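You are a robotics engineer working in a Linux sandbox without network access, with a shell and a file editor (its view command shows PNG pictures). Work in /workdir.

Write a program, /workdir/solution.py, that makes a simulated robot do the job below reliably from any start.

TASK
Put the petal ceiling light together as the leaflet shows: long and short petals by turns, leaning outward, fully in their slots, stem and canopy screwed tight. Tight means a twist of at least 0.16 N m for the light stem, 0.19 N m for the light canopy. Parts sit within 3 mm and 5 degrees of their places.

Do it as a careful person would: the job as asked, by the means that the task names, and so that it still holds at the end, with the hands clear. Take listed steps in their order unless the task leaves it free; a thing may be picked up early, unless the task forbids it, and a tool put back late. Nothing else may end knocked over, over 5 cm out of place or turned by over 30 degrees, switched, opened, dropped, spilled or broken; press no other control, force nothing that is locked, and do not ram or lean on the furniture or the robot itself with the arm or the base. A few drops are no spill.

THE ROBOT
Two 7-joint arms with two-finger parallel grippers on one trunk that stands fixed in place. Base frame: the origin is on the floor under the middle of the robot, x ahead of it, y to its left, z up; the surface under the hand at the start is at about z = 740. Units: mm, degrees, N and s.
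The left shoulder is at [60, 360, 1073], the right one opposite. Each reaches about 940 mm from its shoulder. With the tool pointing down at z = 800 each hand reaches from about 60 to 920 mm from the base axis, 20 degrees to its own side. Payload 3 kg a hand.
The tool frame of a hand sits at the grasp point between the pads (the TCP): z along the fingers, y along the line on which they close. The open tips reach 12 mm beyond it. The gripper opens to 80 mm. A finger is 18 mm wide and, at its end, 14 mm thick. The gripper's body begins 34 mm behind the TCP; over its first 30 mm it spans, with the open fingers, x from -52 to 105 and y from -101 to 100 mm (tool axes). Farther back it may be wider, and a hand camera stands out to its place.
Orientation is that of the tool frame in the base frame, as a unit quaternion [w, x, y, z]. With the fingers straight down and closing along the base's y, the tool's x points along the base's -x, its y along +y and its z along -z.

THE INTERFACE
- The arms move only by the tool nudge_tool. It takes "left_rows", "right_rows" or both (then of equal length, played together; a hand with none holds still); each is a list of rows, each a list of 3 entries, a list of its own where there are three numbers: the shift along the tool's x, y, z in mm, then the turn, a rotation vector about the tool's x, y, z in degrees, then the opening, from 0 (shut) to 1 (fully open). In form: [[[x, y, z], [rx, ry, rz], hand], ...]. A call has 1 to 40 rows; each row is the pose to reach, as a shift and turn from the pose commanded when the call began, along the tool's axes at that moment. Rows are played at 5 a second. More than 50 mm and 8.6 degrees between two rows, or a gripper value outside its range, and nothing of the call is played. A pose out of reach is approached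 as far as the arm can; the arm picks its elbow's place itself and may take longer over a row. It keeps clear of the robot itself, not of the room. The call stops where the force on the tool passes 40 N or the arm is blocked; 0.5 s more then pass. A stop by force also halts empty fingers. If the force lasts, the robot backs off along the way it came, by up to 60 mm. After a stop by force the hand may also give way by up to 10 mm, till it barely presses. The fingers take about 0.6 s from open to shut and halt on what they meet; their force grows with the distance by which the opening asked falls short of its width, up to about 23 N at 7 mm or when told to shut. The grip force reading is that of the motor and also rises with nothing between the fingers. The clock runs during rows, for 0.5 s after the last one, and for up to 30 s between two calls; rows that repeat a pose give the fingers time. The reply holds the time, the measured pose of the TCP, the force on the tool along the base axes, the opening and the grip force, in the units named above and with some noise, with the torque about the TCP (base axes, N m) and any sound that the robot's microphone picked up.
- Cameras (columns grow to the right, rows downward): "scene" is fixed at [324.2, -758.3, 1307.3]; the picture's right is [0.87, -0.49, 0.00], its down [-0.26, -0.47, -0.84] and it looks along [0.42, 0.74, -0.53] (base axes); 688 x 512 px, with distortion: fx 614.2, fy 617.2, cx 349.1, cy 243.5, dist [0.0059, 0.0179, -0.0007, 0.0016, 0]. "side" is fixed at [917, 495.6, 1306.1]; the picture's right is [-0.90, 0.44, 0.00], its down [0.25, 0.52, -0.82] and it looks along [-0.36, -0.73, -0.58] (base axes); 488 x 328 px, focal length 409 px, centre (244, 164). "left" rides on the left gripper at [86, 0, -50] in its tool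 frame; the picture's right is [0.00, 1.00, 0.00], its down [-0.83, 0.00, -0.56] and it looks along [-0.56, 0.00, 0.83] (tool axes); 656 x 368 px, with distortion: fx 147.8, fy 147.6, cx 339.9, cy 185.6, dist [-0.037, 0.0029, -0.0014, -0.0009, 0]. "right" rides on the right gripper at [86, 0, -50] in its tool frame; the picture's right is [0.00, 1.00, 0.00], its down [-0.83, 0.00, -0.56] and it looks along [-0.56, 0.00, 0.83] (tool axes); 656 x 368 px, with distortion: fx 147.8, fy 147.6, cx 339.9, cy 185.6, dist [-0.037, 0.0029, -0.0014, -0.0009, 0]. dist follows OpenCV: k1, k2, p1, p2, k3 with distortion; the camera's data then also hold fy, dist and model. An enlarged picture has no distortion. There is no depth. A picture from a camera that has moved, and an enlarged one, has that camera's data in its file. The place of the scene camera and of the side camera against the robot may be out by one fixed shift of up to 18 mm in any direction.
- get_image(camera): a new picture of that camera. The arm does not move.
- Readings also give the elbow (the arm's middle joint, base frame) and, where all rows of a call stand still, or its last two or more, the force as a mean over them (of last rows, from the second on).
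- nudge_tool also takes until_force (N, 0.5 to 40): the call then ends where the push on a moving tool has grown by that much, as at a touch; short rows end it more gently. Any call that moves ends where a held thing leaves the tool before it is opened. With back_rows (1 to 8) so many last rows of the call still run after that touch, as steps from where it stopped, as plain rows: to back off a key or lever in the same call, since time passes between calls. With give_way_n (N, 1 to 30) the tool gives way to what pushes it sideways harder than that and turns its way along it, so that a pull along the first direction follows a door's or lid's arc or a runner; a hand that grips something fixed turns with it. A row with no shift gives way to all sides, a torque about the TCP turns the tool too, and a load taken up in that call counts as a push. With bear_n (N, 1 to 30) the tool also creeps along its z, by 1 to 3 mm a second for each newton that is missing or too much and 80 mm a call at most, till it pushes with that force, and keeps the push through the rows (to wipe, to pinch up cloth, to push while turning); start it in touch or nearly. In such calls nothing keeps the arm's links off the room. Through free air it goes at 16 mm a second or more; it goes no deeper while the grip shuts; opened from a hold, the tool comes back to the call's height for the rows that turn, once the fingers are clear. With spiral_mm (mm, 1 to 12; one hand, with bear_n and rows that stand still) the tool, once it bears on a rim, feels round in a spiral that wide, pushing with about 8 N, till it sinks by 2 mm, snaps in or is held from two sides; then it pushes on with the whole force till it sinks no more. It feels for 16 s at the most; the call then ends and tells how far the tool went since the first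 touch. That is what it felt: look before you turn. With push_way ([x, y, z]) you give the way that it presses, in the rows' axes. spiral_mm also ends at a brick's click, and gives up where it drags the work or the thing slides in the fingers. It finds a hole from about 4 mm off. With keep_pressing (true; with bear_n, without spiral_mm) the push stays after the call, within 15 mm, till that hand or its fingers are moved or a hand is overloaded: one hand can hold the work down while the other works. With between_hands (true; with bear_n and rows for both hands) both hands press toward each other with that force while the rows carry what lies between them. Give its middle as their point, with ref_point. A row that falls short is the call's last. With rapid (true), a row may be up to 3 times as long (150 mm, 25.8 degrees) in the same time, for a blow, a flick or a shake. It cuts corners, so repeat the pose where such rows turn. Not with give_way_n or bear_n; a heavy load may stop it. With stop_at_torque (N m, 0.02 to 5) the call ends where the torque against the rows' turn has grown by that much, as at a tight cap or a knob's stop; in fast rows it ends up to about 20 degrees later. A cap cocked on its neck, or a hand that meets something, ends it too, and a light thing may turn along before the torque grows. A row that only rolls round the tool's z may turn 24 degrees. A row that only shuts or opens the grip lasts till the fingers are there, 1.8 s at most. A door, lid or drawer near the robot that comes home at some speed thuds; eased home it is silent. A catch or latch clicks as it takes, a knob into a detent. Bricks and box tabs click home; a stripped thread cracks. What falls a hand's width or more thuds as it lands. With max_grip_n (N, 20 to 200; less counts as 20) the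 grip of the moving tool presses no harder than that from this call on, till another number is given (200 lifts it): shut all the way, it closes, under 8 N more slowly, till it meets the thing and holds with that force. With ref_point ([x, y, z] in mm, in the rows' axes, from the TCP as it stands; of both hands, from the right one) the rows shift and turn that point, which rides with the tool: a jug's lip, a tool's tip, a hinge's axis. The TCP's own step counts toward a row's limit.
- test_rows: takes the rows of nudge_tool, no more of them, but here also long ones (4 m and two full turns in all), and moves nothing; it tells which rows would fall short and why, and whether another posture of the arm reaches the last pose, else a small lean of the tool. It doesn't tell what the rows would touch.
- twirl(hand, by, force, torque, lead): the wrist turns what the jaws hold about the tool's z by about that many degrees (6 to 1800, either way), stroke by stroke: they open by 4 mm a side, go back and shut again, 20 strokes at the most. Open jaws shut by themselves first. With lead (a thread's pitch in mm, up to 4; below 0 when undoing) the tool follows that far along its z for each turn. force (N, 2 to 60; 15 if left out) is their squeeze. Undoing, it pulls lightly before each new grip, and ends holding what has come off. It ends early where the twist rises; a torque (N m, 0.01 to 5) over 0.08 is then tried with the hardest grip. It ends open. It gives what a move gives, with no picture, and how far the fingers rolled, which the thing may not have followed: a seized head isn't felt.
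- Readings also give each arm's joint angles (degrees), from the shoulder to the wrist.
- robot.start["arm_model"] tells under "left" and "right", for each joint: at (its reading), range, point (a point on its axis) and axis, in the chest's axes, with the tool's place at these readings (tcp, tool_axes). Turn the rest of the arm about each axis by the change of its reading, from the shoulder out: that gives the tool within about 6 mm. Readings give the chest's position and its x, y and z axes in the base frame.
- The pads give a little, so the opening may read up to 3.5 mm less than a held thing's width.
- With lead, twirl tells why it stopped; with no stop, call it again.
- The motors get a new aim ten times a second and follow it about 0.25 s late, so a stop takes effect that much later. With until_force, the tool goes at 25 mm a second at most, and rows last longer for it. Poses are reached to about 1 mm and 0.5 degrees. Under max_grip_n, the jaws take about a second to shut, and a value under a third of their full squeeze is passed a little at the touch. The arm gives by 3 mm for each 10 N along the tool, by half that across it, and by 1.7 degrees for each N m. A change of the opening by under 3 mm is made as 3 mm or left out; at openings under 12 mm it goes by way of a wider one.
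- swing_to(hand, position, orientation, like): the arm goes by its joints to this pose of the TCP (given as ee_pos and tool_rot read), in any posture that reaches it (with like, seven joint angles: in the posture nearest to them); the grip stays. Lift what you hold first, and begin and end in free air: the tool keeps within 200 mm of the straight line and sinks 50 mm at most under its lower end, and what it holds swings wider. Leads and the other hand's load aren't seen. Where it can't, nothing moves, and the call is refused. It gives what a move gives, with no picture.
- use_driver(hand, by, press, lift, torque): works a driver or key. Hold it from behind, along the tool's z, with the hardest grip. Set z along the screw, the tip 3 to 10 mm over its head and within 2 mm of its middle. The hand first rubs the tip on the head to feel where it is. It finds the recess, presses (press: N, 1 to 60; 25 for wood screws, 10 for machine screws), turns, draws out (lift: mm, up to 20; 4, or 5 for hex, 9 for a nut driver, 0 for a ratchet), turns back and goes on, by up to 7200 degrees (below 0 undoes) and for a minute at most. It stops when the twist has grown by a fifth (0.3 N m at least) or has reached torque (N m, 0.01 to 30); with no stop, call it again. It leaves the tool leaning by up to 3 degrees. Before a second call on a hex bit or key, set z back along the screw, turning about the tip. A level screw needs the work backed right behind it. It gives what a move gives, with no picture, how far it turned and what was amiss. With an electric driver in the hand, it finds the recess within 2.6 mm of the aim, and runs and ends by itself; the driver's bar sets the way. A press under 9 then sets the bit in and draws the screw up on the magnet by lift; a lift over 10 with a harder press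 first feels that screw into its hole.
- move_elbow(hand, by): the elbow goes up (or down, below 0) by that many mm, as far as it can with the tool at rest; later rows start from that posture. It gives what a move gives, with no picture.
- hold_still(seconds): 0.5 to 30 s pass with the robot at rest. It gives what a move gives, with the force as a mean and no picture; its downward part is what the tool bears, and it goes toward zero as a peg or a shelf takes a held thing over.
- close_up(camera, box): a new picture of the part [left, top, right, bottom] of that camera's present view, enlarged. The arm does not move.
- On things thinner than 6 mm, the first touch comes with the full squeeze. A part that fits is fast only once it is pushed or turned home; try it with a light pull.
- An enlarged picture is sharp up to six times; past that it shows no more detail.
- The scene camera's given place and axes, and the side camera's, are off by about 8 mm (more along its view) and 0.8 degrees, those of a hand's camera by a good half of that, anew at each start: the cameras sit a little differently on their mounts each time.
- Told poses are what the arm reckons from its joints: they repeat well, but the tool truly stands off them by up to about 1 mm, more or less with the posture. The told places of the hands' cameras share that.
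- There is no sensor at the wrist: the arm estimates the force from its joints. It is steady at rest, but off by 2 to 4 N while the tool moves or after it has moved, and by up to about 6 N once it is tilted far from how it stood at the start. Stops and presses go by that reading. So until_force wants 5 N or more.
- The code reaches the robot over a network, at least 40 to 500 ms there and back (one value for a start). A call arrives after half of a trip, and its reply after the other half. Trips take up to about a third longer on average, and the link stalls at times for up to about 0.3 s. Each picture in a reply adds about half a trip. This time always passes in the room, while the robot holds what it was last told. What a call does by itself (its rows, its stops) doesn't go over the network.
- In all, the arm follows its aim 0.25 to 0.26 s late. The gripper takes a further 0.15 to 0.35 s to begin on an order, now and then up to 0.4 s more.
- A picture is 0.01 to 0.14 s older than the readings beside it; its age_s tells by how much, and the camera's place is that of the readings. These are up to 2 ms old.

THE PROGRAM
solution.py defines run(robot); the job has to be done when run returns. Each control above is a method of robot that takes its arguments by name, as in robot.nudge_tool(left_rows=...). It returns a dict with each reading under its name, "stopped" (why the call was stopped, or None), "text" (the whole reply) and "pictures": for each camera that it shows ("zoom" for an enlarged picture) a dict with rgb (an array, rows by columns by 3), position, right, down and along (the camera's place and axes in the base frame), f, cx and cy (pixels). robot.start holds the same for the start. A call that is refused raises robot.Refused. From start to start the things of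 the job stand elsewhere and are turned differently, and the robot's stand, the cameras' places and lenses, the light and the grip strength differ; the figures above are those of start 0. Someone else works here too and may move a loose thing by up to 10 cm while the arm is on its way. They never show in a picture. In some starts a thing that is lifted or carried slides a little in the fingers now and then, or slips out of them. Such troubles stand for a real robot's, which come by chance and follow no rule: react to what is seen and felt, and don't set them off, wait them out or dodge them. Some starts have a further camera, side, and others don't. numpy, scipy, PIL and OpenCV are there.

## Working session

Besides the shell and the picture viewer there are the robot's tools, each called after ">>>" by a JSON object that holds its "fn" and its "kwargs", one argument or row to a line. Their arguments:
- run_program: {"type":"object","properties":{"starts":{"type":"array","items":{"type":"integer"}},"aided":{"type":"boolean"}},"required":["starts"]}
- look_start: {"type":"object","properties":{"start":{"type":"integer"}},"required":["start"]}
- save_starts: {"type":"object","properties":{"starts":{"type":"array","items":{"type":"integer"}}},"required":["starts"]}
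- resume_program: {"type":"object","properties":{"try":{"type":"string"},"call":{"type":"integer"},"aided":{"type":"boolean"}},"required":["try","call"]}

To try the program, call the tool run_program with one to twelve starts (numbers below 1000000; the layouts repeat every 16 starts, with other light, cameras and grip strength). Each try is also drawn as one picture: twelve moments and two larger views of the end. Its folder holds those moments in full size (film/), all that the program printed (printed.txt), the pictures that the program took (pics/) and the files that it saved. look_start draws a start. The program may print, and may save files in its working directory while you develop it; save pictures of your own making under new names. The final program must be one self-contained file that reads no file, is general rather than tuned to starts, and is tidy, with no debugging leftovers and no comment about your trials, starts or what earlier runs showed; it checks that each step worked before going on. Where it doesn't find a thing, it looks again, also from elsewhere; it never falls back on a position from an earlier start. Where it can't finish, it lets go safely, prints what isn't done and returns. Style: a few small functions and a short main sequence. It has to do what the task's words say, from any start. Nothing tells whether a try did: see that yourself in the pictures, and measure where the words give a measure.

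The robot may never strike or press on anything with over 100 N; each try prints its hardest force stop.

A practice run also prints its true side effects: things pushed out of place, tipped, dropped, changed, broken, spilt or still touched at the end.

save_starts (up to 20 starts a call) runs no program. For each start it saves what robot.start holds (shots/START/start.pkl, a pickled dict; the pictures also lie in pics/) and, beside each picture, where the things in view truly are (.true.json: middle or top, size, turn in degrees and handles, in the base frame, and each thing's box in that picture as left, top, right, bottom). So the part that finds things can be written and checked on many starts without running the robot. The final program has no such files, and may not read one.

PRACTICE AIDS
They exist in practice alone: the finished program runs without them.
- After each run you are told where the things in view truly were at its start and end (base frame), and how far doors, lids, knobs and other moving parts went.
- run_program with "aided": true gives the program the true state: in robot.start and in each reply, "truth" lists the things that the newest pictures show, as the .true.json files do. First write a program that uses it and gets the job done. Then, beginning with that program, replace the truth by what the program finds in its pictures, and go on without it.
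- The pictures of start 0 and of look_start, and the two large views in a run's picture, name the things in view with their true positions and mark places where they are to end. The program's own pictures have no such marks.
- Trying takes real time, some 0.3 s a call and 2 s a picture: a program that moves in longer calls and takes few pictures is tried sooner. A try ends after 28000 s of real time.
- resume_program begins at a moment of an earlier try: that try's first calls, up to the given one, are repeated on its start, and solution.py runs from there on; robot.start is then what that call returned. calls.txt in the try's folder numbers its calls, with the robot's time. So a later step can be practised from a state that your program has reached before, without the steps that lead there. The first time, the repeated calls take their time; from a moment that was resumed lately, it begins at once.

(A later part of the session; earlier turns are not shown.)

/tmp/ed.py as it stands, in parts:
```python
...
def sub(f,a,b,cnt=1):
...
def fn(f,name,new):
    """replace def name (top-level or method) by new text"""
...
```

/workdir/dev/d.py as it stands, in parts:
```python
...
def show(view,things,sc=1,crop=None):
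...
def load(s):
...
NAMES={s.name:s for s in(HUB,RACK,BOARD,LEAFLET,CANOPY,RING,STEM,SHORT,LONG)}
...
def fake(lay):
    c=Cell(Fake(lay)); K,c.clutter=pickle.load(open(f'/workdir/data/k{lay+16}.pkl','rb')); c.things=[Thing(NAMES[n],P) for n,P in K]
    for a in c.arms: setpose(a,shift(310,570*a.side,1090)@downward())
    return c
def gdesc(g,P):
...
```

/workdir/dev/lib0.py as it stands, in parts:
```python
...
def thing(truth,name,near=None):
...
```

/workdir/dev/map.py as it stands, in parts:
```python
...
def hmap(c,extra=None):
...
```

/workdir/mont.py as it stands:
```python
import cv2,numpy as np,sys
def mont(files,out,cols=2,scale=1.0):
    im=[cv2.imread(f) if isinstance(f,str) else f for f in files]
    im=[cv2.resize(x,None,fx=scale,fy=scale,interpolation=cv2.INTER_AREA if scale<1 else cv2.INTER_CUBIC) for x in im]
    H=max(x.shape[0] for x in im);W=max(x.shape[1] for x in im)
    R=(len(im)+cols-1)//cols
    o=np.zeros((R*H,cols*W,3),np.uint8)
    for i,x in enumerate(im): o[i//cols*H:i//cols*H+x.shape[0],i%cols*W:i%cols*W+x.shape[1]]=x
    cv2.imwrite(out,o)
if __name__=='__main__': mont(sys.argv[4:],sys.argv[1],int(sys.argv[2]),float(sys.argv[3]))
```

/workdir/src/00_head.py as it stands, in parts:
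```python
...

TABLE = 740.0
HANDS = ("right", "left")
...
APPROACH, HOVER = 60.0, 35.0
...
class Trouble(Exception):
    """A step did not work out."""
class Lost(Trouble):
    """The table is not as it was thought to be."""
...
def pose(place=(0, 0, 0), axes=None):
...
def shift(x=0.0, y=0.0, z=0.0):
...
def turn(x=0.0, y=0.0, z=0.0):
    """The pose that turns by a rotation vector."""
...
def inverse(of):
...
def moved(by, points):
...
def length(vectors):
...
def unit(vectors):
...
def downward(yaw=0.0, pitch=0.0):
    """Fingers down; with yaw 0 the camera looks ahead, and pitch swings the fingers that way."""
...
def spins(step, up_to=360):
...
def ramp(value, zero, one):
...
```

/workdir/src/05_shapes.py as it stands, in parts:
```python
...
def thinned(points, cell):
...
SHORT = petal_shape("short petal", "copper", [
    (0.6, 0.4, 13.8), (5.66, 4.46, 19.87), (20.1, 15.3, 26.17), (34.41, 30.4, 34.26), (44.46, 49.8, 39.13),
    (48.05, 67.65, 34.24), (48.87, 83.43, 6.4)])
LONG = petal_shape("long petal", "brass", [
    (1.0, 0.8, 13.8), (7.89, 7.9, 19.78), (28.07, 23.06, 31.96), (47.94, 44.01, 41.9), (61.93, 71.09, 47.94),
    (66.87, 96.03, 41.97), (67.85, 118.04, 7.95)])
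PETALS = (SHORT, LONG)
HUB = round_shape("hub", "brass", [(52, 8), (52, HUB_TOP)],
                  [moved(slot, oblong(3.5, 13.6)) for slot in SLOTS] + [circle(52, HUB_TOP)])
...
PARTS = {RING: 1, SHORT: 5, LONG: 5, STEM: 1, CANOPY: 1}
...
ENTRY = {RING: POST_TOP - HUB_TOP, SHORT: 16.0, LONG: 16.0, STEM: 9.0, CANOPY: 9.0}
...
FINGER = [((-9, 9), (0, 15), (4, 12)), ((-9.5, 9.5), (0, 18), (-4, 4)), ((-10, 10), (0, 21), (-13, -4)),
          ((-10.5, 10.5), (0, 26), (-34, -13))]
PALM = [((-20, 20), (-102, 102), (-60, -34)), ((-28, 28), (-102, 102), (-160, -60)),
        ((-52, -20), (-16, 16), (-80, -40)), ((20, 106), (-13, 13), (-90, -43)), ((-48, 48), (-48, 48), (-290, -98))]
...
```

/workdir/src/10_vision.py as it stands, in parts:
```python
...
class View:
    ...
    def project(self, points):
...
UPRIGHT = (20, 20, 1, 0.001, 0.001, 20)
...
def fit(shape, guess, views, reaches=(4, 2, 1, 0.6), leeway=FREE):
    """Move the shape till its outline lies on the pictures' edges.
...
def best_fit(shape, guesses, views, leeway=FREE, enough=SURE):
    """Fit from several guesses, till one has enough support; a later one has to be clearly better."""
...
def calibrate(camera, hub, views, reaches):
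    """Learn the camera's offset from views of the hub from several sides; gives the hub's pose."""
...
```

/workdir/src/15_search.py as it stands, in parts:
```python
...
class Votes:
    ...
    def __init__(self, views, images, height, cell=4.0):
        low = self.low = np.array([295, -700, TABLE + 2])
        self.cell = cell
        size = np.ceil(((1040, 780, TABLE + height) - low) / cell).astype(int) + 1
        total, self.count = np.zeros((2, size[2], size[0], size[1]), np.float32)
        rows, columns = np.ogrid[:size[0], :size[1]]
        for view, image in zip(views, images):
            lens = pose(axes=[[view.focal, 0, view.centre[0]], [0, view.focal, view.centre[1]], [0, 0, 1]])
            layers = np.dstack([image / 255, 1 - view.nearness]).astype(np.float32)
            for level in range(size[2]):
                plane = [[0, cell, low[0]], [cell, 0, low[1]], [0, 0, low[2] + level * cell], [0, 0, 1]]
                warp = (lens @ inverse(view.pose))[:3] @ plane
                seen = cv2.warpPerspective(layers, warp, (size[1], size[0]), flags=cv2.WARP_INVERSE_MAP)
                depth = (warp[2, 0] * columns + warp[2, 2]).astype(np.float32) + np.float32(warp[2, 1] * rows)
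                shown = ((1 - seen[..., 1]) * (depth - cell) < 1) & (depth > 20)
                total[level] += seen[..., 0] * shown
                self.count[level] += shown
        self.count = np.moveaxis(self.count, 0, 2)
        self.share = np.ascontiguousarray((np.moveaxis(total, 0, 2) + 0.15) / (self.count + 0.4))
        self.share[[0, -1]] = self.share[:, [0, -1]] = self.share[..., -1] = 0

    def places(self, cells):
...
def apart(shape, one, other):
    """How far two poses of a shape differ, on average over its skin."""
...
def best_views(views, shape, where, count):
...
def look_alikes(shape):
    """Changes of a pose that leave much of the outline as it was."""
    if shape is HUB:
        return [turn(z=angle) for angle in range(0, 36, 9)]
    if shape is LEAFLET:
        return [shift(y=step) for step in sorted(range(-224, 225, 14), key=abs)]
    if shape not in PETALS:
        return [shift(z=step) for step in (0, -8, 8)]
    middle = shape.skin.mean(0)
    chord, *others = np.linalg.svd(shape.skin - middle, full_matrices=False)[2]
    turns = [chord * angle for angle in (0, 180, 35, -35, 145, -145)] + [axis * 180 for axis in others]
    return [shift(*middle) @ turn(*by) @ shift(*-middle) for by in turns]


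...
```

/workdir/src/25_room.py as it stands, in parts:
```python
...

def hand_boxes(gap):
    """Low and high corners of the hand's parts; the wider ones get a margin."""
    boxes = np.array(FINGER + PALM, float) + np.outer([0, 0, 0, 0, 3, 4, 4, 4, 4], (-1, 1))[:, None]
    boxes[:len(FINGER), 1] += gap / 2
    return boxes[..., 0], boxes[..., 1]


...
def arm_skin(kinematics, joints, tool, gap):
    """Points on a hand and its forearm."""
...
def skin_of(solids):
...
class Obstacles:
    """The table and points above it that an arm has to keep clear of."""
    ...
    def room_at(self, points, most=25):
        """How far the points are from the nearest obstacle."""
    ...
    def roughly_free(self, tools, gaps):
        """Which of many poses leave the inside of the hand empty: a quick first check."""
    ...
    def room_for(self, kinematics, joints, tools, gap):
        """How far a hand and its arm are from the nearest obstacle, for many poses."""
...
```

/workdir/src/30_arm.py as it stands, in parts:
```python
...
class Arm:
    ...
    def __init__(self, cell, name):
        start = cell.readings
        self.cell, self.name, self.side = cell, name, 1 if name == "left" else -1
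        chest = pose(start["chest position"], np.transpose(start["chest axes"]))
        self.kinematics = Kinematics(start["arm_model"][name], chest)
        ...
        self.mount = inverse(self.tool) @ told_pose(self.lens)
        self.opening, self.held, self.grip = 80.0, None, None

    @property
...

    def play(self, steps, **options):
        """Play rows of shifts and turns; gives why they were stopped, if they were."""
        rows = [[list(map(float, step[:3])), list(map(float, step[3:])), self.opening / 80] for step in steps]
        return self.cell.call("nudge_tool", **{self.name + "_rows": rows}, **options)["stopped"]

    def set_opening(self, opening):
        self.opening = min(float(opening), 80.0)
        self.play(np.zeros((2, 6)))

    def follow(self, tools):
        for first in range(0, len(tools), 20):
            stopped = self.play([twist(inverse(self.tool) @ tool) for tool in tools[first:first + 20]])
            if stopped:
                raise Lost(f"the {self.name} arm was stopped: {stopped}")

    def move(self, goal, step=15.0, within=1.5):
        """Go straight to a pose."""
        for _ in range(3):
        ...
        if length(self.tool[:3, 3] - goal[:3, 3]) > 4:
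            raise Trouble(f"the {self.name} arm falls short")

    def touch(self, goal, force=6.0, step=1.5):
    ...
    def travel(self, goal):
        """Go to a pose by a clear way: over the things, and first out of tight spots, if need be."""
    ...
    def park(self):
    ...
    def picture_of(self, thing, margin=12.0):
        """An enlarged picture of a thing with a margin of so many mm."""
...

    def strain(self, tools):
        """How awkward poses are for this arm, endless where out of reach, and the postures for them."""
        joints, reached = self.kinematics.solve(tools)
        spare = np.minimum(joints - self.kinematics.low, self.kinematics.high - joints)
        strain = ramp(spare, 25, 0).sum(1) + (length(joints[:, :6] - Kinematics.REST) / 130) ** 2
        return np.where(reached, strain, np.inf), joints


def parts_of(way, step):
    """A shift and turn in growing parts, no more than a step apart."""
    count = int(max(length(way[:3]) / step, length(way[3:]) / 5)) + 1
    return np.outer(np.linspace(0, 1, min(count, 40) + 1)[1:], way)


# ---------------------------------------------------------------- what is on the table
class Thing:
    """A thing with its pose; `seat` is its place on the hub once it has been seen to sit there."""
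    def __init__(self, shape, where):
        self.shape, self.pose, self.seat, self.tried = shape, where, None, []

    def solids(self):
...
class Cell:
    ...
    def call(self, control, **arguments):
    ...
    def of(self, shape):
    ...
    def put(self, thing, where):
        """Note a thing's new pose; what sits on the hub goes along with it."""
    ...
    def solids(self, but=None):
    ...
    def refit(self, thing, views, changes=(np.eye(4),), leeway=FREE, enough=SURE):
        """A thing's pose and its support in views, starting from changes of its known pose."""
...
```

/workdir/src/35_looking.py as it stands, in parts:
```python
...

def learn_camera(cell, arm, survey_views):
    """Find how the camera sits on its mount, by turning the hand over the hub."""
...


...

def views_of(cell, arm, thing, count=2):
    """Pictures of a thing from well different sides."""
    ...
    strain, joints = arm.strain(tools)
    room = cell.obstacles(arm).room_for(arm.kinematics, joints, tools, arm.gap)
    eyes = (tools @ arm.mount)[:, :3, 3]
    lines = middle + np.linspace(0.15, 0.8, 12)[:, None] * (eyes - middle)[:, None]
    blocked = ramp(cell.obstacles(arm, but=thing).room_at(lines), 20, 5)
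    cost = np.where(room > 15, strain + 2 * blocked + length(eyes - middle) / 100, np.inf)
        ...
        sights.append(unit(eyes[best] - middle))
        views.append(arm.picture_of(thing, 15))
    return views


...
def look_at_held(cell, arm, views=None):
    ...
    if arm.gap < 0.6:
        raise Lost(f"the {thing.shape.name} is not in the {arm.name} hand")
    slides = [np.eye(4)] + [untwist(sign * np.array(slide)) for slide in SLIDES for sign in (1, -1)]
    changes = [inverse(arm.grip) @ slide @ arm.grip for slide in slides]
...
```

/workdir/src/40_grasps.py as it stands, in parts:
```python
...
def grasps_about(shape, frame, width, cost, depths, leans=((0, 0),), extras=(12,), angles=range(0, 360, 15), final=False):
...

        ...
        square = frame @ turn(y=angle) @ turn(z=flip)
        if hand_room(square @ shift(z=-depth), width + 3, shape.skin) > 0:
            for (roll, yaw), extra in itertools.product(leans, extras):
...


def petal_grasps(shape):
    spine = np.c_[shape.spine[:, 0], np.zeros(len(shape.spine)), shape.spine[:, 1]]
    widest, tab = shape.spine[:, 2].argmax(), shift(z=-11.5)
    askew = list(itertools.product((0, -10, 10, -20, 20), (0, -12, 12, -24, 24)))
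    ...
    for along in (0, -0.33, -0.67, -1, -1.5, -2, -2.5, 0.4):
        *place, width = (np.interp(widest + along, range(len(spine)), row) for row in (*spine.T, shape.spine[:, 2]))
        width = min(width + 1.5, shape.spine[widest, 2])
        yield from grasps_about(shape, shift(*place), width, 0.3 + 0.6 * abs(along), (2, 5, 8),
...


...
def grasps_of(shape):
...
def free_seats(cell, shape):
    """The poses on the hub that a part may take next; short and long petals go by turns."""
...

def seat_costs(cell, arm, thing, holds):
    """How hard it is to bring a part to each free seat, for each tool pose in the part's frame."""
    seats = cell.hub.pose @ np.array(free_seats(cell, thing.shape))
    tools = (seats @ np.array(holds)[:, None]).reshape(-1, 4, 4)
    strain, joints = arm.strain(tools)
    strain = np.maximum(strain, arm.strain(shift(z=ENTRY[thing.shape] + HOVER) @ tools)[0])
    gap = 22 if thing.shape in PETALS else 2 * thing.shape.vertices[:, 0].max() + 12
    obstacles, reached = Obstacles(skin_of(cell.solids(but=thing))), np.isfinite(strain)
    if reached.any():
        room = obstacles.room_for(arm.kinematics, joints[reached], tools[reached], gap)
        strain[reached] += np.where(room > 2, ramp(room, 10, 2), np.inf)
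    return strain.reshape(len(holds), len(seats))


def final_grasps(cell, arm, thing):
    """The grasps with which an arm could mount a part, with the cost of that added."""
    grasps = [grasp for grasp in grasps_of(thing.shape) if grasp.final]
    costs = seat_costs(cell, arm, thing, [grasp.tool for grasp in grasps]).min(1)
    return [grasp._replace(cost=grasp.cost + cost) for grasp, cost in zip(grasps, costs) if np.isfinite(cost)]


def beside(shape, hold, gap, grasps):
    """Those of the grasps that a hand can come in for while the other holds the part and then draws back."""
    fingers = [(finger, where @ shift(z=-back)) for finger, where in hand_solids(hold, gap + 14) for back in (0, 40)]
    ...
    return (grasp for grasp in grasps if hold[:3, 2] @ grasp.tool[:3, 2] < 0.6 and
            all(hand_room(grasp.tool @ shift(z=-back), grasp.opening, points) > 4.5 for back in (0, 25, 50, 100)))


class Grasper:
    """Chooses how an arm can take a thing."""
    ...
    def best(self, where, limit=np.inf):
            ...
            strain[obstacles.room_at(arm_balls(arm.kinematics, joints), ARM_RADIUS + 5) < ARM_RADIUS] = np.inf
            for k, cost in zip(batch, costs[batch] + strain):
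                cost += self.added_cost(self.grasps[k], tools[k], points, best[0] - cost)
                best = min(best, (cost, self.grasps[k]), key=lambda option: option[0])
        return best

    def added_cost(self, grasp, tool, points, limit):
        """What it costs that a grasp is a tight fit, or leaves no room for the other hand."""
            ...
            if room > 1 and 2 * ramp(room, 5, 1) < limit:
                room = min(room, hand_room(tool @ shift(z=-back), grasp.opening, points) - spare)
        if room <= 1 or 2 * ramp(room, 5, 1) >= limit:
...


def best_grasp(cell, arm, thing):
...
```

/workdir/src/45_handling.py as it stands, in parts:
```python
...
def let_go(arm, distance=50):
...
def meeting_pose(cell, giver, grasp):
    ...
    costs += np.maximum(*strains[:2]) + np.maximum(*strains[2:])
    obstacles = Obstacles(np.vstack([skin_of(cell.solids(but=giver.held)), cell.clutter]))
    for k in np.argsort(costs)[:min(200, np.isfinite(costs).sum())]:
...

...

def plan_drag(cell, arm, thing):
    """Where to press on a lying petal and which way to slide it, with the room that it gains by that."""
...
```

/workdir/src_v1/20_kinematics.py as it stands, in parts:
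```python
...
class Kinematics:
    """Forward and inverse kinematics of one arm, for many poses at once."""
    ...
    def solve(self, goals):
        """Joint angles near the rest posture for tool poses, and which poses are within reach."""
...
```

```bash
cd /workdir/dev && cat > p.py <<'E'
from ed import *
# ---- arm
sub('src/30_arm.py','''        self.opening, self.held, self.grip = 80.0, None, None
''','''        self.opening, self.held, self.grip, self.shunned = 80.0, None, None, []
''')
fn('src/30_arm.py','play','''
    def play(self, steps, **options):
        """Play rows of shifts and turns; gives why they were stopped, if they were."""
        rows = [[list(map(float, step[:3])), list(map(float, step[3:])), self.opening / 80] for step in steps]
        stopped = self.cell.call("nudge_tool", **{self.name + "_rows": rows}, **options)["stopped"]
        if stopped and self.held and "left the tool" in stopped:
            self.lose()
        return stopped

    def lose(self):
        thing, self.held = self.held, None
        self.cell.things.remove(thing)
        raise Lost(f"the {thing.shape.name} is not in the {self.name} hand")
''')
sub('src/35_looking.py','''        raise Lost(f"the {thing.shape.name} is not in the {arm.name} hand")
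''','''        arm.lose()
''')
sub('src/30_arm.py','''            raise Trouble(f"the {self.name} arm falls short")
''','''            self.shunned.append(goal)
            raise Trouble(f"the {self.name} arm falls short")
''')
fn('src/30_arm.py','strain','''
    def strain(self, tools):
        """How awkward poses are for this arm, endless where out of reach, and the postures for them.

        Poses like those that have given trouble count as awkward too.
        """
        joints, reached = self.kinematics.solve(tools)
        spare = np.minimum(joints - self.kinematics.low, self.kinematics.high - joints)
        strain = ramp(spare, 25, 0).sum(1) + (length(joints[:, :6] - Kinematics.REST) / 130) ** 2
        for tool in self.shunned:
            alike = (tools[..., :3, :3] * tool[:3, :3]).sum((-1, -2))
            strain += 5 * ramp(length(tools[..., :3, 3] - tool[:3, 3]), 110, 40) * ramp(alike, 2.2, 2.8)
        return np.where(reached, strain, np.inf), joints
''')
sub('src/30_arm.py','''        self.shape, self.pose, self.seat, self.tried = shape, where, None, []
''','''        self.shape, self.pose, self.seat = shape, where, None
        self.tried, self.attempts = [], collections.Counter()
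''')
fn('src/30_arm.py','obstacles','''
    def obstacles(self, arm=None, but=None):
        """All that is on the table, and the other arm if an arm is named."""
        points = [skin_of(self.solids(but)), self.clutter]
        if arm:
            points.append(arm_skin(arm.other.kinematics, arm.other.joints, arm.other.tool, arm.other.gap))
        return Obstacles(np.vstack(points))
''')
sub('src/40_grasps.py','cell.obstacles(arm, but=thing)','cell.obstacles(but=thing)')
sub('src/45_handling.py','Obstacles(np.vstack([skin_of(cell.solids(but=giver.held)), cell.clutter]))','cell.obstacles(but=giver.held)')
# ---- calibration
fn('src/35_looking.py','learn_camera','''
def over_hub(cell, arm, height, yaw):
    """A pose within reach that looks down on the hub, turned by about a yaw from the line of the arm."""
    x, y = cell.hub.pose[:2, 3] - arm.kinematics.points[0, :2]
    changes = np.array(list(itertools.product(range(-90, 91, 30), range(-60, 61, 15), (0, -15, 15))))
    middle = shift(*cell.hub.pose[:2, 3], TABLE + height) @ turn(z=np.degrees(np.arctan2(y, x)))
    tools = np.array([middle @ shift(out) @ downward(arm.side * yaw + by, pitch) for out, by, pitch in changes])
    strain, joints = arm.strain(tools)
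    tight = arm.room(cell.obstacles(arm), tools, joints) < 10
    return tools[np.argmin(strain / 2 + length(changes / (40, 30, 15)) + 100 * tight)]


def learn_camera(cell, arm, survey_views):
    """Find how the camera sits on its mount, by turning the hand over the hub."""
    hub, views, yaws = cell.hub, [], [90, 0, -90, -180]
    arm.other.park()
    for height in (250, 145):
        for yaw in yaws:
            arm.travel(over_hub(cell, arm, height, yaw))
            views.append(arm.picture_of(hub, 18))
        yaws.reverse()
    views += best_views([view for view in survey_views if view.camera is arm.camera], HUB, hub.pose, 4)
    where = calibrate(arm.camera, hub.pose, views, (12, 12, 9, 7, 5, 4, 3, 2))
    where, _ = best_fit(HUB, [where @ change for change in look_alikes(HUB)], views[3:6], UPRIGHT)
    where = calibrate(arm.camera, where, views, (2, 1, 0.6, 0.6))
    if fit(HUB, where, views[:8], (1,), UPRIGHT)[1] < 0.6:
        arm.camera.offset = np.eye(4)
        raise Lost("the hub is not where it was seen")
    cell.put(hub, where)
    arm.camera.learnt = True
''')
# ---- seats
fn('src/40_grasps.py','seat_costs','''
def seat_costs(cell, arm, thing, holds):
    """How hard it is to bring a part to each free seat, for each tool pose in the part's frame.

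    A petal should also stay clear of loose parts, or it would be in the way of taking those.
    """
    seats = cell.hub.pose @ np.array(free_seats(cell, thing.shape))
    tools = (seats @ np.array(holds)[:, None]).reshape(-1, 4, 4)
    strain, joints = arm.strain(tools)
    strain = np.maximum(strain, arm.strain(shift(z=ENTRY[thing.shape] + HOVER) @ tools)[0])
    gap = 22 if thing.shape in PETALS else 2 * thing.shape.vertices[:, 0].max() + 12
    obstacles, reached = cell.obstacles(but=thing), np.isfinite(strain)
    if reached.any():
        room = obstacles.room_for(arm.kinematics, joints[reached], tools[reached], gap)
        strain[reached] += np.where(room > 2, ramp(room, 10, 2), np.inf)
    costs = strain.reshape(len(holds), len(seats))
    if thing.shape in PETALS:
        costs += np.where(obstacles.room_at(moved(seats, thing.shape.probe[thing.shape.probe[:, 2] > 25])) > 3, 0, np.inf)
        for other in cell.of(thing.shape):
            if other.seat is None and other is not thing:
                costs += 2 * ramp(length((seats @ (50, 0, 0, 1) - other.pose @ (30, 0, 35, 1))[:, :2]), 150, 60)
    return costs
''')
# ---- drag
fn('src/45_handling.py','plan_drag','''
def slides(obstacles, skin):
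    """Level shifts of a lying thing, with costs that grow with their length and with what they would push."""
    ways = np.array([moved(spin, (span, 0, 0)) for spin in spins(15) for span in (20, 35, 55, 80, 110)])
    low = obstacles.points[obstacles.points[:, 2] < skin[:, 2].max() + 10]
    path = skin + (ways[:, None] * np.linspace(0, 1, 9)[:, None])[:, :, None]
    free = cKDTree(thinned(low[:, :2], 2)).query(path[..., :2], distance_upper_bound=40)[0]
    pushed = (free < 3.5).mean(2)
    pushed = (pushed - np.minimum.accumulate(pushed, axis=1)).max(1)
    on_table = path[:, -1, :, 0].min(1) > min(TABLE_EDGE + 40, skin[:, 0].min() - 1)
    return ways, np.where((pushed < 0.06) & on_table, length(ways) / 50 + 60 * pushed, np.inf), free[:, -1].min(1, initial=40)


def presses(arm, obstacles, spots):
    """Tool poses that put the lowest corner of the shut fingers on the spots, with their costs."""
    leans = list(itertools.product(range(0, 360, 15), (0, 15, -15, 30, -30, 45, -45, -57), (0, 16, -16)))
    turns = np.array([downward(yaw, pitch) @ turn(x=roll) for yaw, pitch, roll in leans])
    turns = turns @ [shift(*np.sign(up[:2].round(3)) * (9, 14), -12) for up in turns[:, 2]]
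    tools = (np.array([shift(*spot) for spot in spots])[:, None] @ turns).reshape(-1, 4, 4)
    costs, left = np.full(len(tools), np.inf), np.arange(len(tools))
    for back in (0, APPROACH / 2, APPROACH):
        left = left[obstacles.roughly_free(tools[left] @ shift(z=-back), np.full(len(left), 4.0))]
    costs[left] = np.maximum(*(arm.strain(tools[left] @ shift(z=-back))[0] for back in (0, APPROACH)))
    return tools, costs + 4 * (1 + tools[:, 2, 2])


def plan_drag(cell, arm, thing, limit):
    """Where to press on a lying petal and which way to slide it, so that it is easier to take; None if in vain.

    The fingers take a petal along best where it rises ahead of them.
    """
    graspers, skin = [Grasper(cell, each, thing) for each in cell.arms], moved(thing.pose, thing.shape.skin)
    obstacles, best = graspers[0].obstacles, (limit, None)

    def tops(places):
        return np.where(length(skin[:, :2] - places[..., None, :2]) < 9, skin[:, 2], TABLE).max(-1)

    spots = moved(thing.pose, [on_spine(thing.shape, along)[0] for along in (1, 2, 2.5, 3, 3.5, 4, 5, 5.5, 6, 6.4, 6.8)])
    spots[:, 2] = np.minimum(tops(spots), spots[:, 2] + 3)
    ways, way_costs, free = slides(obstacles, moved(thing.pose, thing.shape.probe))
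    rises = tops(spots[:, None] + 6 * unit(ways)) - tops(spots)[:, None]
    tools, costs = presses(arm, obstacles, spots)
    slips = np.repeat(ramp(rises, 1.2, 0) * length(ways) / 15 + 5 * ramp(rises, -0.3, -2), len(tools) // len(spots), 0)
    costs = costs[:, None] + way_costs + slips
    for n in np.argsort(costs.min(0))[:40]:
        where, left = shift(*ways[n]) @ thing.pose, np.argsort(costs[:, n])[:300]
        left = left[costs[left, n] + 4.5 < best[0]]
        left = left[obstacles.roughly_free(shift(*ways[n]) @ tools[left], np.full(len(left), 4.0))][:8]
        for k in left:
            path = [tools[k] @ shift(z=-APPROACH)] + [shift(*ways[n] * part) @ tools[k] for part in np.linspace(0, 1, 6)]
            if arm.room(obstacles, np.array(path), gap=0).min() > 1.5:
                hope = 13 + 4 * ramp(free[n], 40, 0) + length(where[:2, 3] - (500, 0)) / 25 - length(thing.pose[:2, 3] - (500, 0)) / 25
                after = min(hope, *(grasper.best(where, min(hope, best[0] - costs[k, n]))[0] for grasper in graspers))
                best = min(best, (costs[k, n] + after + 1e-3, (tools[k], ways[n])), key=lambda option: option[0])
                break
    return best[1]
''')
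fn('src/45_handling.py','drag','''
def drag(cell, arm, thing, tool, way):
    """Slide a petal with the shut fingers pressed on its back, and see how far it came along."""
    arm.set_opening(0)
    arm.travel(tool @ shift(z=-APPROACH))
    arm.move(tool @ shift(z=-15), within=0.5)
    arm.move(shift(z=3) @ tool, step=3)
    start, pressing = arm.tool, {"bear_n": 5, "push_way": (-tool[2, :3]).tolist()}
    stopped = arm.play(np.zeros((5, 6)), **pressing)
    for part in parts_of(np.r_[way, 0, 0, 0], 20)[:, :3]:
        rest = (start[:3, 3] + part - arm.tool[:3, 3]) * (1, 1, 0)
        stopped = stopped or arm.play(parts_of(np.r_[rest @ tool[:3, :3], 0, 0, 0], 2), **pressing)
    way = (arm.tool - start)[:3, 3] * (1, 1, 0)
    changes = [inverse(thing.pose) @ shift(*way * (part - 1)) @ thing.pose for part in np.linspace(1, 0, 7)]
    thing.pose = shift(*way) @ thing.pose
    arm.move(shift(z=8) @ arm.tool, step=4)
    let_go(arm, APPROACH)
    thing.pose, _ = cell.refit(thing, views_of(cell, arm, thing, margin=15 + length(way) / 2), changes)
''')
sub('src/00_head.py','TABLE = 740.0','TABLE, TABLE_EDGE = 740.0, 295.0')
sub('src/15_search.py','np.array([295, -700','np.array([TABLE_EDGE, -700')
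sub('src/35_looking.py','def views_of(cell, arm, thing, count=2):','def views_of(cell, arm, thing, count=2, margin=15):')
sub('src/35_looking.py','views.append(arm.picture_of(thing, 15))','views.append(arm.picture_of(thing, margin))')
sub('src/40_grasps.py','''def petal_grasps(shape):
    spine = np.c_[shape.spine[:, 0], np.zeros(len(shape.spine)), shape.spine[:, 1]]
''','''def on_spine(shape, along):
    """The middle and the width of a petal, so many facets from the root of its tab."""
    x, z, width = (np.interp(along, range(len(row)), row) for row in shape.spine.T)
    return np.array([x, 0, z]), width


def petal_grasps(shape):
    spine = [on_spine(shape, along)[0] for along in range(len(shape.spine))]
''')
sub('src/40_grasps.py','''        *place, width = (np.interp(widest + along, range(len(spine)), row) for row in (*spine.T, shape.spine[:, 2]))
''','''        place, width = on_spine(shape, widest + along)
''')
E
python3 p.py; cat > t8.py <<'E'
from d import *
for lay in map(int,sys.argv[1:]):
    c=fake(lay); t=time.time(); out=[]
    for shape in PARTS:
        for it in range(12):
            loose=[x for x in c.of(shape) if x.seat is None]
            if not loose: break
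            R=[(*best_grasp(c,a,th),th,a) for th in loose for a in c.arms]
            cost,g,th,a=min(R,key=lambda r:min(r[0],12+length(r[2].pose[:2,3]-r[3].kinematics.points[0,:2])/300)+min(length(r[2].pose[:2,3]-c.hub.pose[:2,3]),220)/12)
            m=moved(th.pose,shape.middle).round().astype(int); d=f'{shape.name[:2]}{m[:2]} {a.name[0]} {cost:.1f}'
            if cost>8 and shape in PETALS and th.pose[2,2]<.9:
                t0=time.time(); p=plan_drag(c,a,th,cost)
                if p:
                    out.append(f'{d} DRAG {p[1][:2].round()} tilt{np.degrees(np.arccos(-p[0][2,2])):.0f} {time.time()-t0:.0f}s'); th.pose=shift(*p[1])@th.pose
                    cost,g=min((best_grasp(c,a,th) for a in c.arms),key=lambda r:r[0]); out[-1]+=f' ->{cost:.1f}'; continue
            if g is None: out.append(f'!!!NONE {d}')
            elif cost>8: out.append(f'{d} {gdesc(g,th.pose)}')
            sc=np.min([seat_costs(c,a,th,[g.tool for g in grasps_of(shape) if g.final]).min(0) for a in c.arms],0)
            if np.isinf(sc.min()): out.append(f'NOSEAT {d}')
            th.seat=free_seats(c,shape)[sc.argmin()]; th.pose=c.hub.pose@th.seat
    print(lay,f'{time.time()-t:.0f}s','; '.join(out),flush=True)
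E
(timeout 560 python3 t8.py 0 3 4 5 6 7 1 2) > ../v/t6a.txt 2>&1 &  (timeout 560 python3 t8.py  10 11 12 13 15 9 14 8) > ../v/t6b.txt 2>&1; wait; cat ../v/t6a.txt ../v/t6b.txt
```

```text
/workdir/src/40_grasps.py:143: RuntimeWarning: invalid value encountered in scalar subtract
  cost += self.added_cost(self.grasps[k], tools[k], points, best[0] - cost)
/workdir/src/40_grasps.py:143: RuntimeWarning: invalid value encountered in scalar subtract
  cost += self.added_cost(self.grasps[k], tools[k], points, best[0] - cost)
10 357s sh[654 141] l 13.9 DRAG [  9. -34.] tilt0 8s ->7.3; sh[936 258] l inf DRAG [-14. -14.] tilt34 11s ->inf; sh[922 244] l inf DRAG [19. -5.] tilt34 12s ->inf; sh[942 239] l inf DRAG [20.  0.] tilt34 8s ->inf; sh[962 239] l inf DRAG [  5. -19.] tilt34 9s ->inf; sh[967 220] l inf DRAG [ 0. 20.] tilt45 5s ->inf; sh[967 240] l inf DRAG [-20.   0.] tilt47 8s ->inf; sh[947 240] l inf DRAG [ 17. -10.] tilt34 9s ->inf
```

```bash
cd /workdir/dev && cat > t16.py <<'E'
from d import *
import cProfile,pstats
def hard(lay,i=0):
    _,K,k=pickle.load(open(f'/workdir/data/hard{lay}.pkl','rb'))[i]; c=fake(lay); c.things=[Thing(NAMES[n],P) for n,P in K]; return c,c.things[k]
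if __name__=='__main__':
    c,th=hard(0); grasps_of(SHORT)
    pr=cProfile.Profile(); pr.enable()
    for t in c.of(SHORT)+c.of(LONG)[:2]:
      for a in c.arms: t0=time.time(); r=best_grasp(c,a,t); print(r[0],time.time()-t0)
    pr.disable(); pstats.Stats(pr).sort_stats('cumtime').print_stats(14)
E
timeout 300 python3 t16.py 2>&1 | cut -c1-150 | grep -v "^$" | head -40
```

```text
/workdir/src/40_grasps.py:143: RuntimeWarning: invalid value encountered in scalar subtract
  cost += self.added_cost(self.grasps[k], tools[k], points, best[0] - cost)
inf 0.7514328956604004
inf 0.6126198768615723
6.515751699030357 6.904393911361694
13.0823221585357 6.629338026046753
4.530714570092543 1.2259044647216797
5.615537362743438 1.3540210723876953
         2035568 function calls (2035514 primitive calls) in 17.478 seconds
   Ordered by: cumulative time
   List reduced from 222 to 14 due to restriction <14>
   ncalls  tottime  percall  cumtime  percall filename:lineno(function)
        6    0.007    0.001   17.478    2.913 /workdir/src/40_grasps.py:159(best_grasp)
     5776    5.222    0.001   11.935    0.002 /workdir/src/25_room.py:10(hand_room)
        6    0.062    0.010   10.716    1.786 /workdir/src/40_grasps.py:126(best)
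     2011    0.047    0.000    8.838    0.004 /workdir/src/40_grasps.py:147(added_cost)
        6    0.142    0.024    6.755    1.126 /workdir/src/40_grasps.py:117(__init__)
       12    0.028    0.002    6.514    0.543 /workdir/src/40_grasps.py:98(final_grasps)
    19890    6.453    0.000    6.453    0.000 {method 'reduce' of 'numpy.ufunc' objects}
      417    0.002    0.000    4.605    0.011 {built-in method builtins.any}
      738    0.047    0.000    4.604    0.006 /workdir/src/40_grasps.py:110(<genexpr>)
     9821    0.011    0.000    4.559    0.000 {built-in method builtins.all}
     4665    0.037    0.000    4.551    0.001 /workdir/src/40_grasps.py:111(<genexpr>)
     6738    0.024    0.000    4.295    0.001 {method 'max' of 'numpy.ndarray' objects}
       12    0.005    0.000    4.092    0.341 /workdir/src/40_grasps.py:75(seat_costs)
```

```bash
cd /workdir/dev && cat > p.py <<'E'
from ed import *
fn('src/25_room.py','hand_boxes','''
@functools.lru_cache(50)
def hand_boxes(gap):
    """Low and high corners of the hand's parts; the wider ones get a margin."""
    boxes = np.array(FINGER + PALM, float) + np.outer([0, 0, 0, 0, 3, 4, 4, 4, 4], (-1, 1))[:, None]
    boxes[:len(FINGER), 1] += gap / 2
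    return boxes[..., 0], boxes[..., 1]
''')
fn('src/25_room.py','hand_room','''
def hand_room(tool, gap, points, most=25):
    """How far a hand is from the nearest of the points, up to a limit."""
    low, high = hand_boxes(gap)
    x, y, z = tool[:3, :3].T @ points.T - (tool[:3, 3] @ tool[:3, :3])[:, None]
    y = abs(y)
    near = (z < 12 + most) & (y < 106 + most) & (abs(x - 27) < 83 + most)
    near &= (z < most - 31) | ((abs(x) < 11 + most) & (y < gap / 2 + 26 + most))
    local = np.array([x[near], y[near], z[near]])
    return np.maximum(low[..., None] - local, local - high[..., None]).max(1).min(initial=most)
''')
sub('src/40_grasps.py','grasp.opening, points) > 4.5 for','grasp.opening, points, 5) > 4.5 for')
sub('src/40_grasps.py','width + 3, shape.skin) > 0','width + 3, shape.skin, 1) > 0')
sub('src/40_grasps.py','''            for k, cost in zip(batch, costs[batch] + strain):
                cost += self.added_cost(self.grasps[k], tools[k], points, best[0] - cost)
                best = min(best, (cost, self.grasps[k]), key=lambda option: option[0])
''','''            for cost, k in sorted(zip(costs[batch] + strain, batch)):
                if cost < best[0]:
                    cost += self.added_cost(self.grasps[k], tools[k], points, best[0] - cost)
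                    best = min(best, (cost, self.grasps[k]), key=lambda option: option[0])
''')
sub('src/40_grasps.py','grasp.opening, points) - spare)','grasp.opening, points, 8) - spare)')
E
python3 p.py; timeout 300 python3 t16.py 2>&1 | cut -c1-150 | grep -v "^$" | head -22; cat > t17.py <<'E'
from t16 import *
c,th=hard(int(sys.argv[1]),int(sys.argv[2])); arm=c.arms[int(th.pose[1,3]>0)]
obs=c.obstacles(but=th); sp=moved(th.pose,[on_spine(th.shape,a)[0] for a in (0,1,2,3,4,5,6,7)]); print(sp.T.round(), th.pose[2,:3])
ways,wc,free=slides(obs,moved(th.pose,th.shape.probe)); print(wc.reshape(24,5).T.round(1))
tools,costs=presses(arm,obs,sp); print(costs.reshape(8,-1).min(1))
from map import hmap
im=hmap(c); u,v=int(700-sp[4,1]),int(1050-sp[4,0]); cv2.imwrite('/workdir/v/a.png',cv2.resize(im[max(0,v-130):v+130,u-160:u+160],None,fx=2.5,fy=2.5))
E
python3 t17.py 10 0
```

```text
inf 0.4720292091369629
inf 0.45645666122436523
6.51575169903038 2.610877752304077
13.082322158535746 1.1265232563018799
4.530714570092543 0.6737878322601318
5.615537362743438 0.757274866104126
         1731669 function calls (1731615 primitive calls) in 6.097 seconds
   Ordered by: cumulative time
   List reduced from 191 to 14 due to restriction <14>
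   ncalls  tottime  percall  cumtime  percall filename:lineno(function)
        6    0.006    0.001    6.097    1.016 /workdir/src/40_grasps.py:160(best_grasp)
        6    0.148    0.025    3.887    0.648 /workdir/src/40_grasps.py:117(__init__)
       12    0.025    0.002    3.638    0.303 /workdir/src/40_grasps.py:98(final_grasps)
        6    0.031    0.005    2.204    0.367 /workdir/src/40_grasps.py:126(best)
       12    0.005    0.000    2.156    0.180 /workdir/src/40_grasps.py:75(seat_costs)
       50    0.003    0.000    2.119    0.042 /workdir/src/30_arm.py:157(strain)
       50    0.188    0.004    2.114    0.042 /workdir/src/20_kinematics.py:29(solve)
      975    0.716    0.001    1.529    0.002 /workdir/src/20_kinematics.py:16(forward)
26243/26189    0.029    0.000    1.474    0.000 {built-in method builtins.sorted}
        1    0.000    0.000    1.456    1.456 /workdir/src/40_grasps.py:60(grasps_of)
    15154    0.008    0.000    1.442    0.000 /workdir/src/40_grasps.py:29(petal_grasps)
    15169    0.243    0.000    1.430    0.000 /workdir/src/40_grasps.py:7(grasps_about)
[[980. 970. 964. 947. 929. 912. 901. 893.]
 [222. 239. 241. 246. 254. 268. 282. 295.]
 [753. 749. 751. 755. 759. 759. 758. 755.]] [ 0.46  0.86 -0.2 ]
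[[0.4 0.4 3.  3.5 inf inf 3.  2.5 0.4 0.4 0.4 0.4 0.4 0.4 0.4 0.4 0.4 0.4 0.4 0.4 0.4 0.4 0.4 0.4]
 [0.7 2.8 inf inf inf inf inf inf 1.2 0.7 0.7 0.7 0.7 0.7 0.7 0.7 0.7 0.7 0.7 0.7 0.7 0.7 0.7 0.7]
 [inf inf inf inf inf inf inf inf inf inf inf inf 4.2 inf inf 3.2 3.2 inf inf inf 3.2 1.1 1.1 1.1]
 [inf inf inf inf inf inf inf inf inf inf inf inf inf inf inf inf inf inf inf inf inf inf 1.6 1.6]
 [inf inf inf inf inf inf inf inf inf inf inf inf inf inf inf inf inf inf inf inf inf inf 3.8 2.2]]
[ inf  inf  inf  inf 2.92 2.05 1.62 1.52]
```

View /workdir/v/a.png

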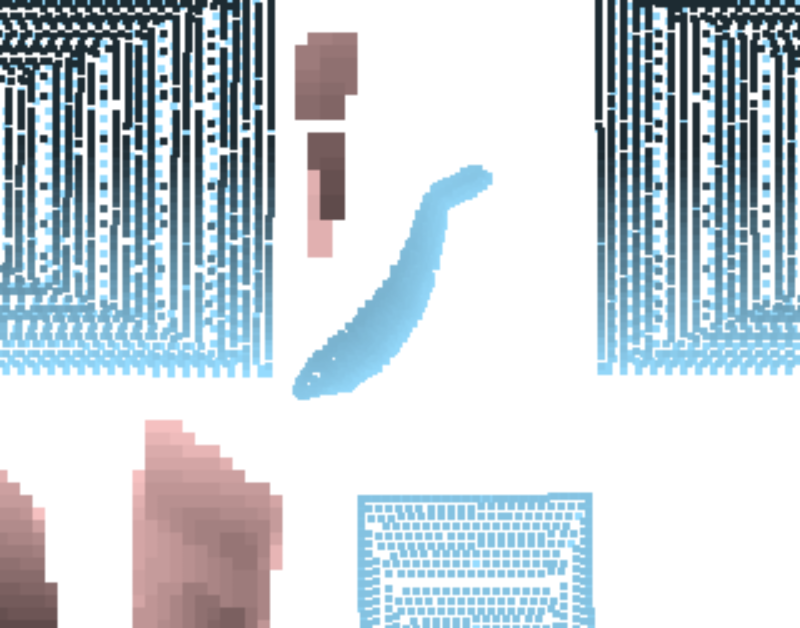

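```bash
cd /workdir/dev && cat > p.py <<'E'
from ed import *
sub('src/15_search.py','(0, 180, 35, -35, 145, -145)','(0, 180, 35, -35, 145, -145, 70, -70, 110, -110)')
E
python3 p.py; cat > t18.py <<'E'
from d import *
ims=[]
for lay in map(int,sys.argv[1:]):
    V,tr,H=load(lay+16); c=fake(lay); out=[]
    for th in c.things:
        if th.shape in PETALS:
            vs=best_views(V,th.shape,th.pose,6); w0,s0=c.refit(th,vs); w,s=c.refit(th,vs,look_alikes(th.shape))
            if s0<.8: 
                out.append(f'{th.shape.name[:2]}{moved(th.pose,th.shape.middle).round()} {s0:.2f}->{s:.2f} d{apart(th.shape,w0,w):.0f}'); th.pose=w
                if s<.72:
                  for v in vs[:2]:
                    u=v.project(moved(w,th.shape.middle)).astype(int); im=show(v,[(th.shape,w)],2); im=cv2.copyMakeBorder(im,130,130,130,130,0)[u[1]*2:u[1]*2+260,u[0]*2:u[0]*2+260].copy(); cv2.putText(im,f'{lay} {s:.2f}',(3,15),0,.5,(0,255,255),2); ims.append(im)
    pickle.dump(([(th.shape.name,th.pose) for th in c.things],c.clutter),open(f'/workdir/data/k{lay+16}.pkl','wb'))
    print(lay,*out,flush=True)
mont([i for i in ims if i.shape[:2]==(260,260)],f'/workdir/v/a{sys.argv[1]}.png',6,1)
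E
python3 t18.py 0 1 2 3 4 5 6 7 > ../v/t6a.txt 2>&1 & python3 t18.py 8 9 10 11 12 13 14 15 > ../v/t6b.txt 2>&1; wait; cat ../v/t6a.txt ../v/t6b.txt; cd ..; python3 mont.py v/a.png 1 1 v/a0.png v/a8.png
```

```text
0 sh[746.  22. 797.] 0.80->0.80 d0 lo[ 721. -269.  748.] 0.70->0.70 d0
1 sh[681. 162. 796.] 0.78->0.78 d0 lo[ 796. -292.  813.] 0.69->0.69 d0 lo[ 674. -199.  766.] 0.67->0.67 d0
2 sh[478.  72. 746.] 0.71->0.71 d0 sh[657.  34. 795.] 0.57->0.57 d0 sh[780.  24. 795.] 0.77->0.77 d0 sh[595.  39. 795.] 0.70->0.70 d0 lo[ 600. -461.  749.] 0.73->0.73 d0 lo[ 837. -390.  813.] 0.80->0.80 d0
3 sh[805. 230. 775.] 0.76->0.76 d0 sh[592. 283. 751.] 0.78->0.78 d0 sh[718. 216. 795.] 0.75->0.75 d0
4 sh[624.  21. 795.] 0.76->0.76 d0 sh[686.  22. 794.] 0.73->0.73 d0
5 sh[685. 122. 796.] 0.77->0.77 d0 lo[ 564. -327.  752.] 0.74->0.74 d0 lo[ 801. -301.  812.] 0.77->0.77 d0
6 sh[735. 119. 797.] 0.68->0.68 d0 sh[612. 111. 795.] 0.65->0.65 d0 sh[674. 115. 795.] 0.68->0.68 d0 sh[550. 108. 796.] 0.68->0.68 d0 lo[ 471. -326.  752.] 0.78->0.78 d0
7 lo[ 550. -118.  750.] 0.78->0.78 d0 lo[719. -68. 750.] 0.76->0.76 d0 lo[ 748. -190.  813.] 0.72->0.72 d0 lo[ 491. -225.  747.] 0.70->0.70 d0 lo[ 808. -189.  814.] 0.73->0.73 d0
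8 sh[809. 172. 797.] 0.73->0.73 d0 lo[ 630. -267.  812.] 0.78->0.78 d0
9 sh[723. 212. 797.] 0.79->0.79 d0 lo[661. -45. 745.] 0.73->0.73 d0 lo[ 750. -194.  811.] 0.72->0.72 d0
10 sh[783. 211. 772.] 0.79->0.79 d0 sh[639. 220. 797.] 0.76->0.76 d0 lo[441. -96. 746.] 0.74->0.74 d0 lo[ 655. -278.  812.] 0.65->0.65 d0 lo[ 717. -279.  812.] 0.58->0.58 d0 lo[ 778. -281.  814.] 0.67->0.67 d0 lo[ 839. -281.  813.] 0.74->0.74 d0
11 sh[746. 172. 798.] 0.76->0.76 d0 lo[ 808. -240.  813.] 0.75->0.75 d0
12 lo[ 549. -284.  747.] 0.76->0.76 d0 lo[ 658. -204.  813.] 0.68->0.68 d0 lo[ 621. -128.  765.] 0.74->0.74 d0 lo[ 781. -210.  812.] 0.68->0.68 d0
13 sh[736.  73. 795.] 0.79->0.79 d0
14 sh[814. 275. 796.] 0.80->0.80 d0
15 lo[ 520. -206.  754.] 0.73->0.73 d0 lo[ 523. -267.  813.] 0.71->0.71 d0 lo[ 708. -243.  812.] 0.72->0.72 d0
```

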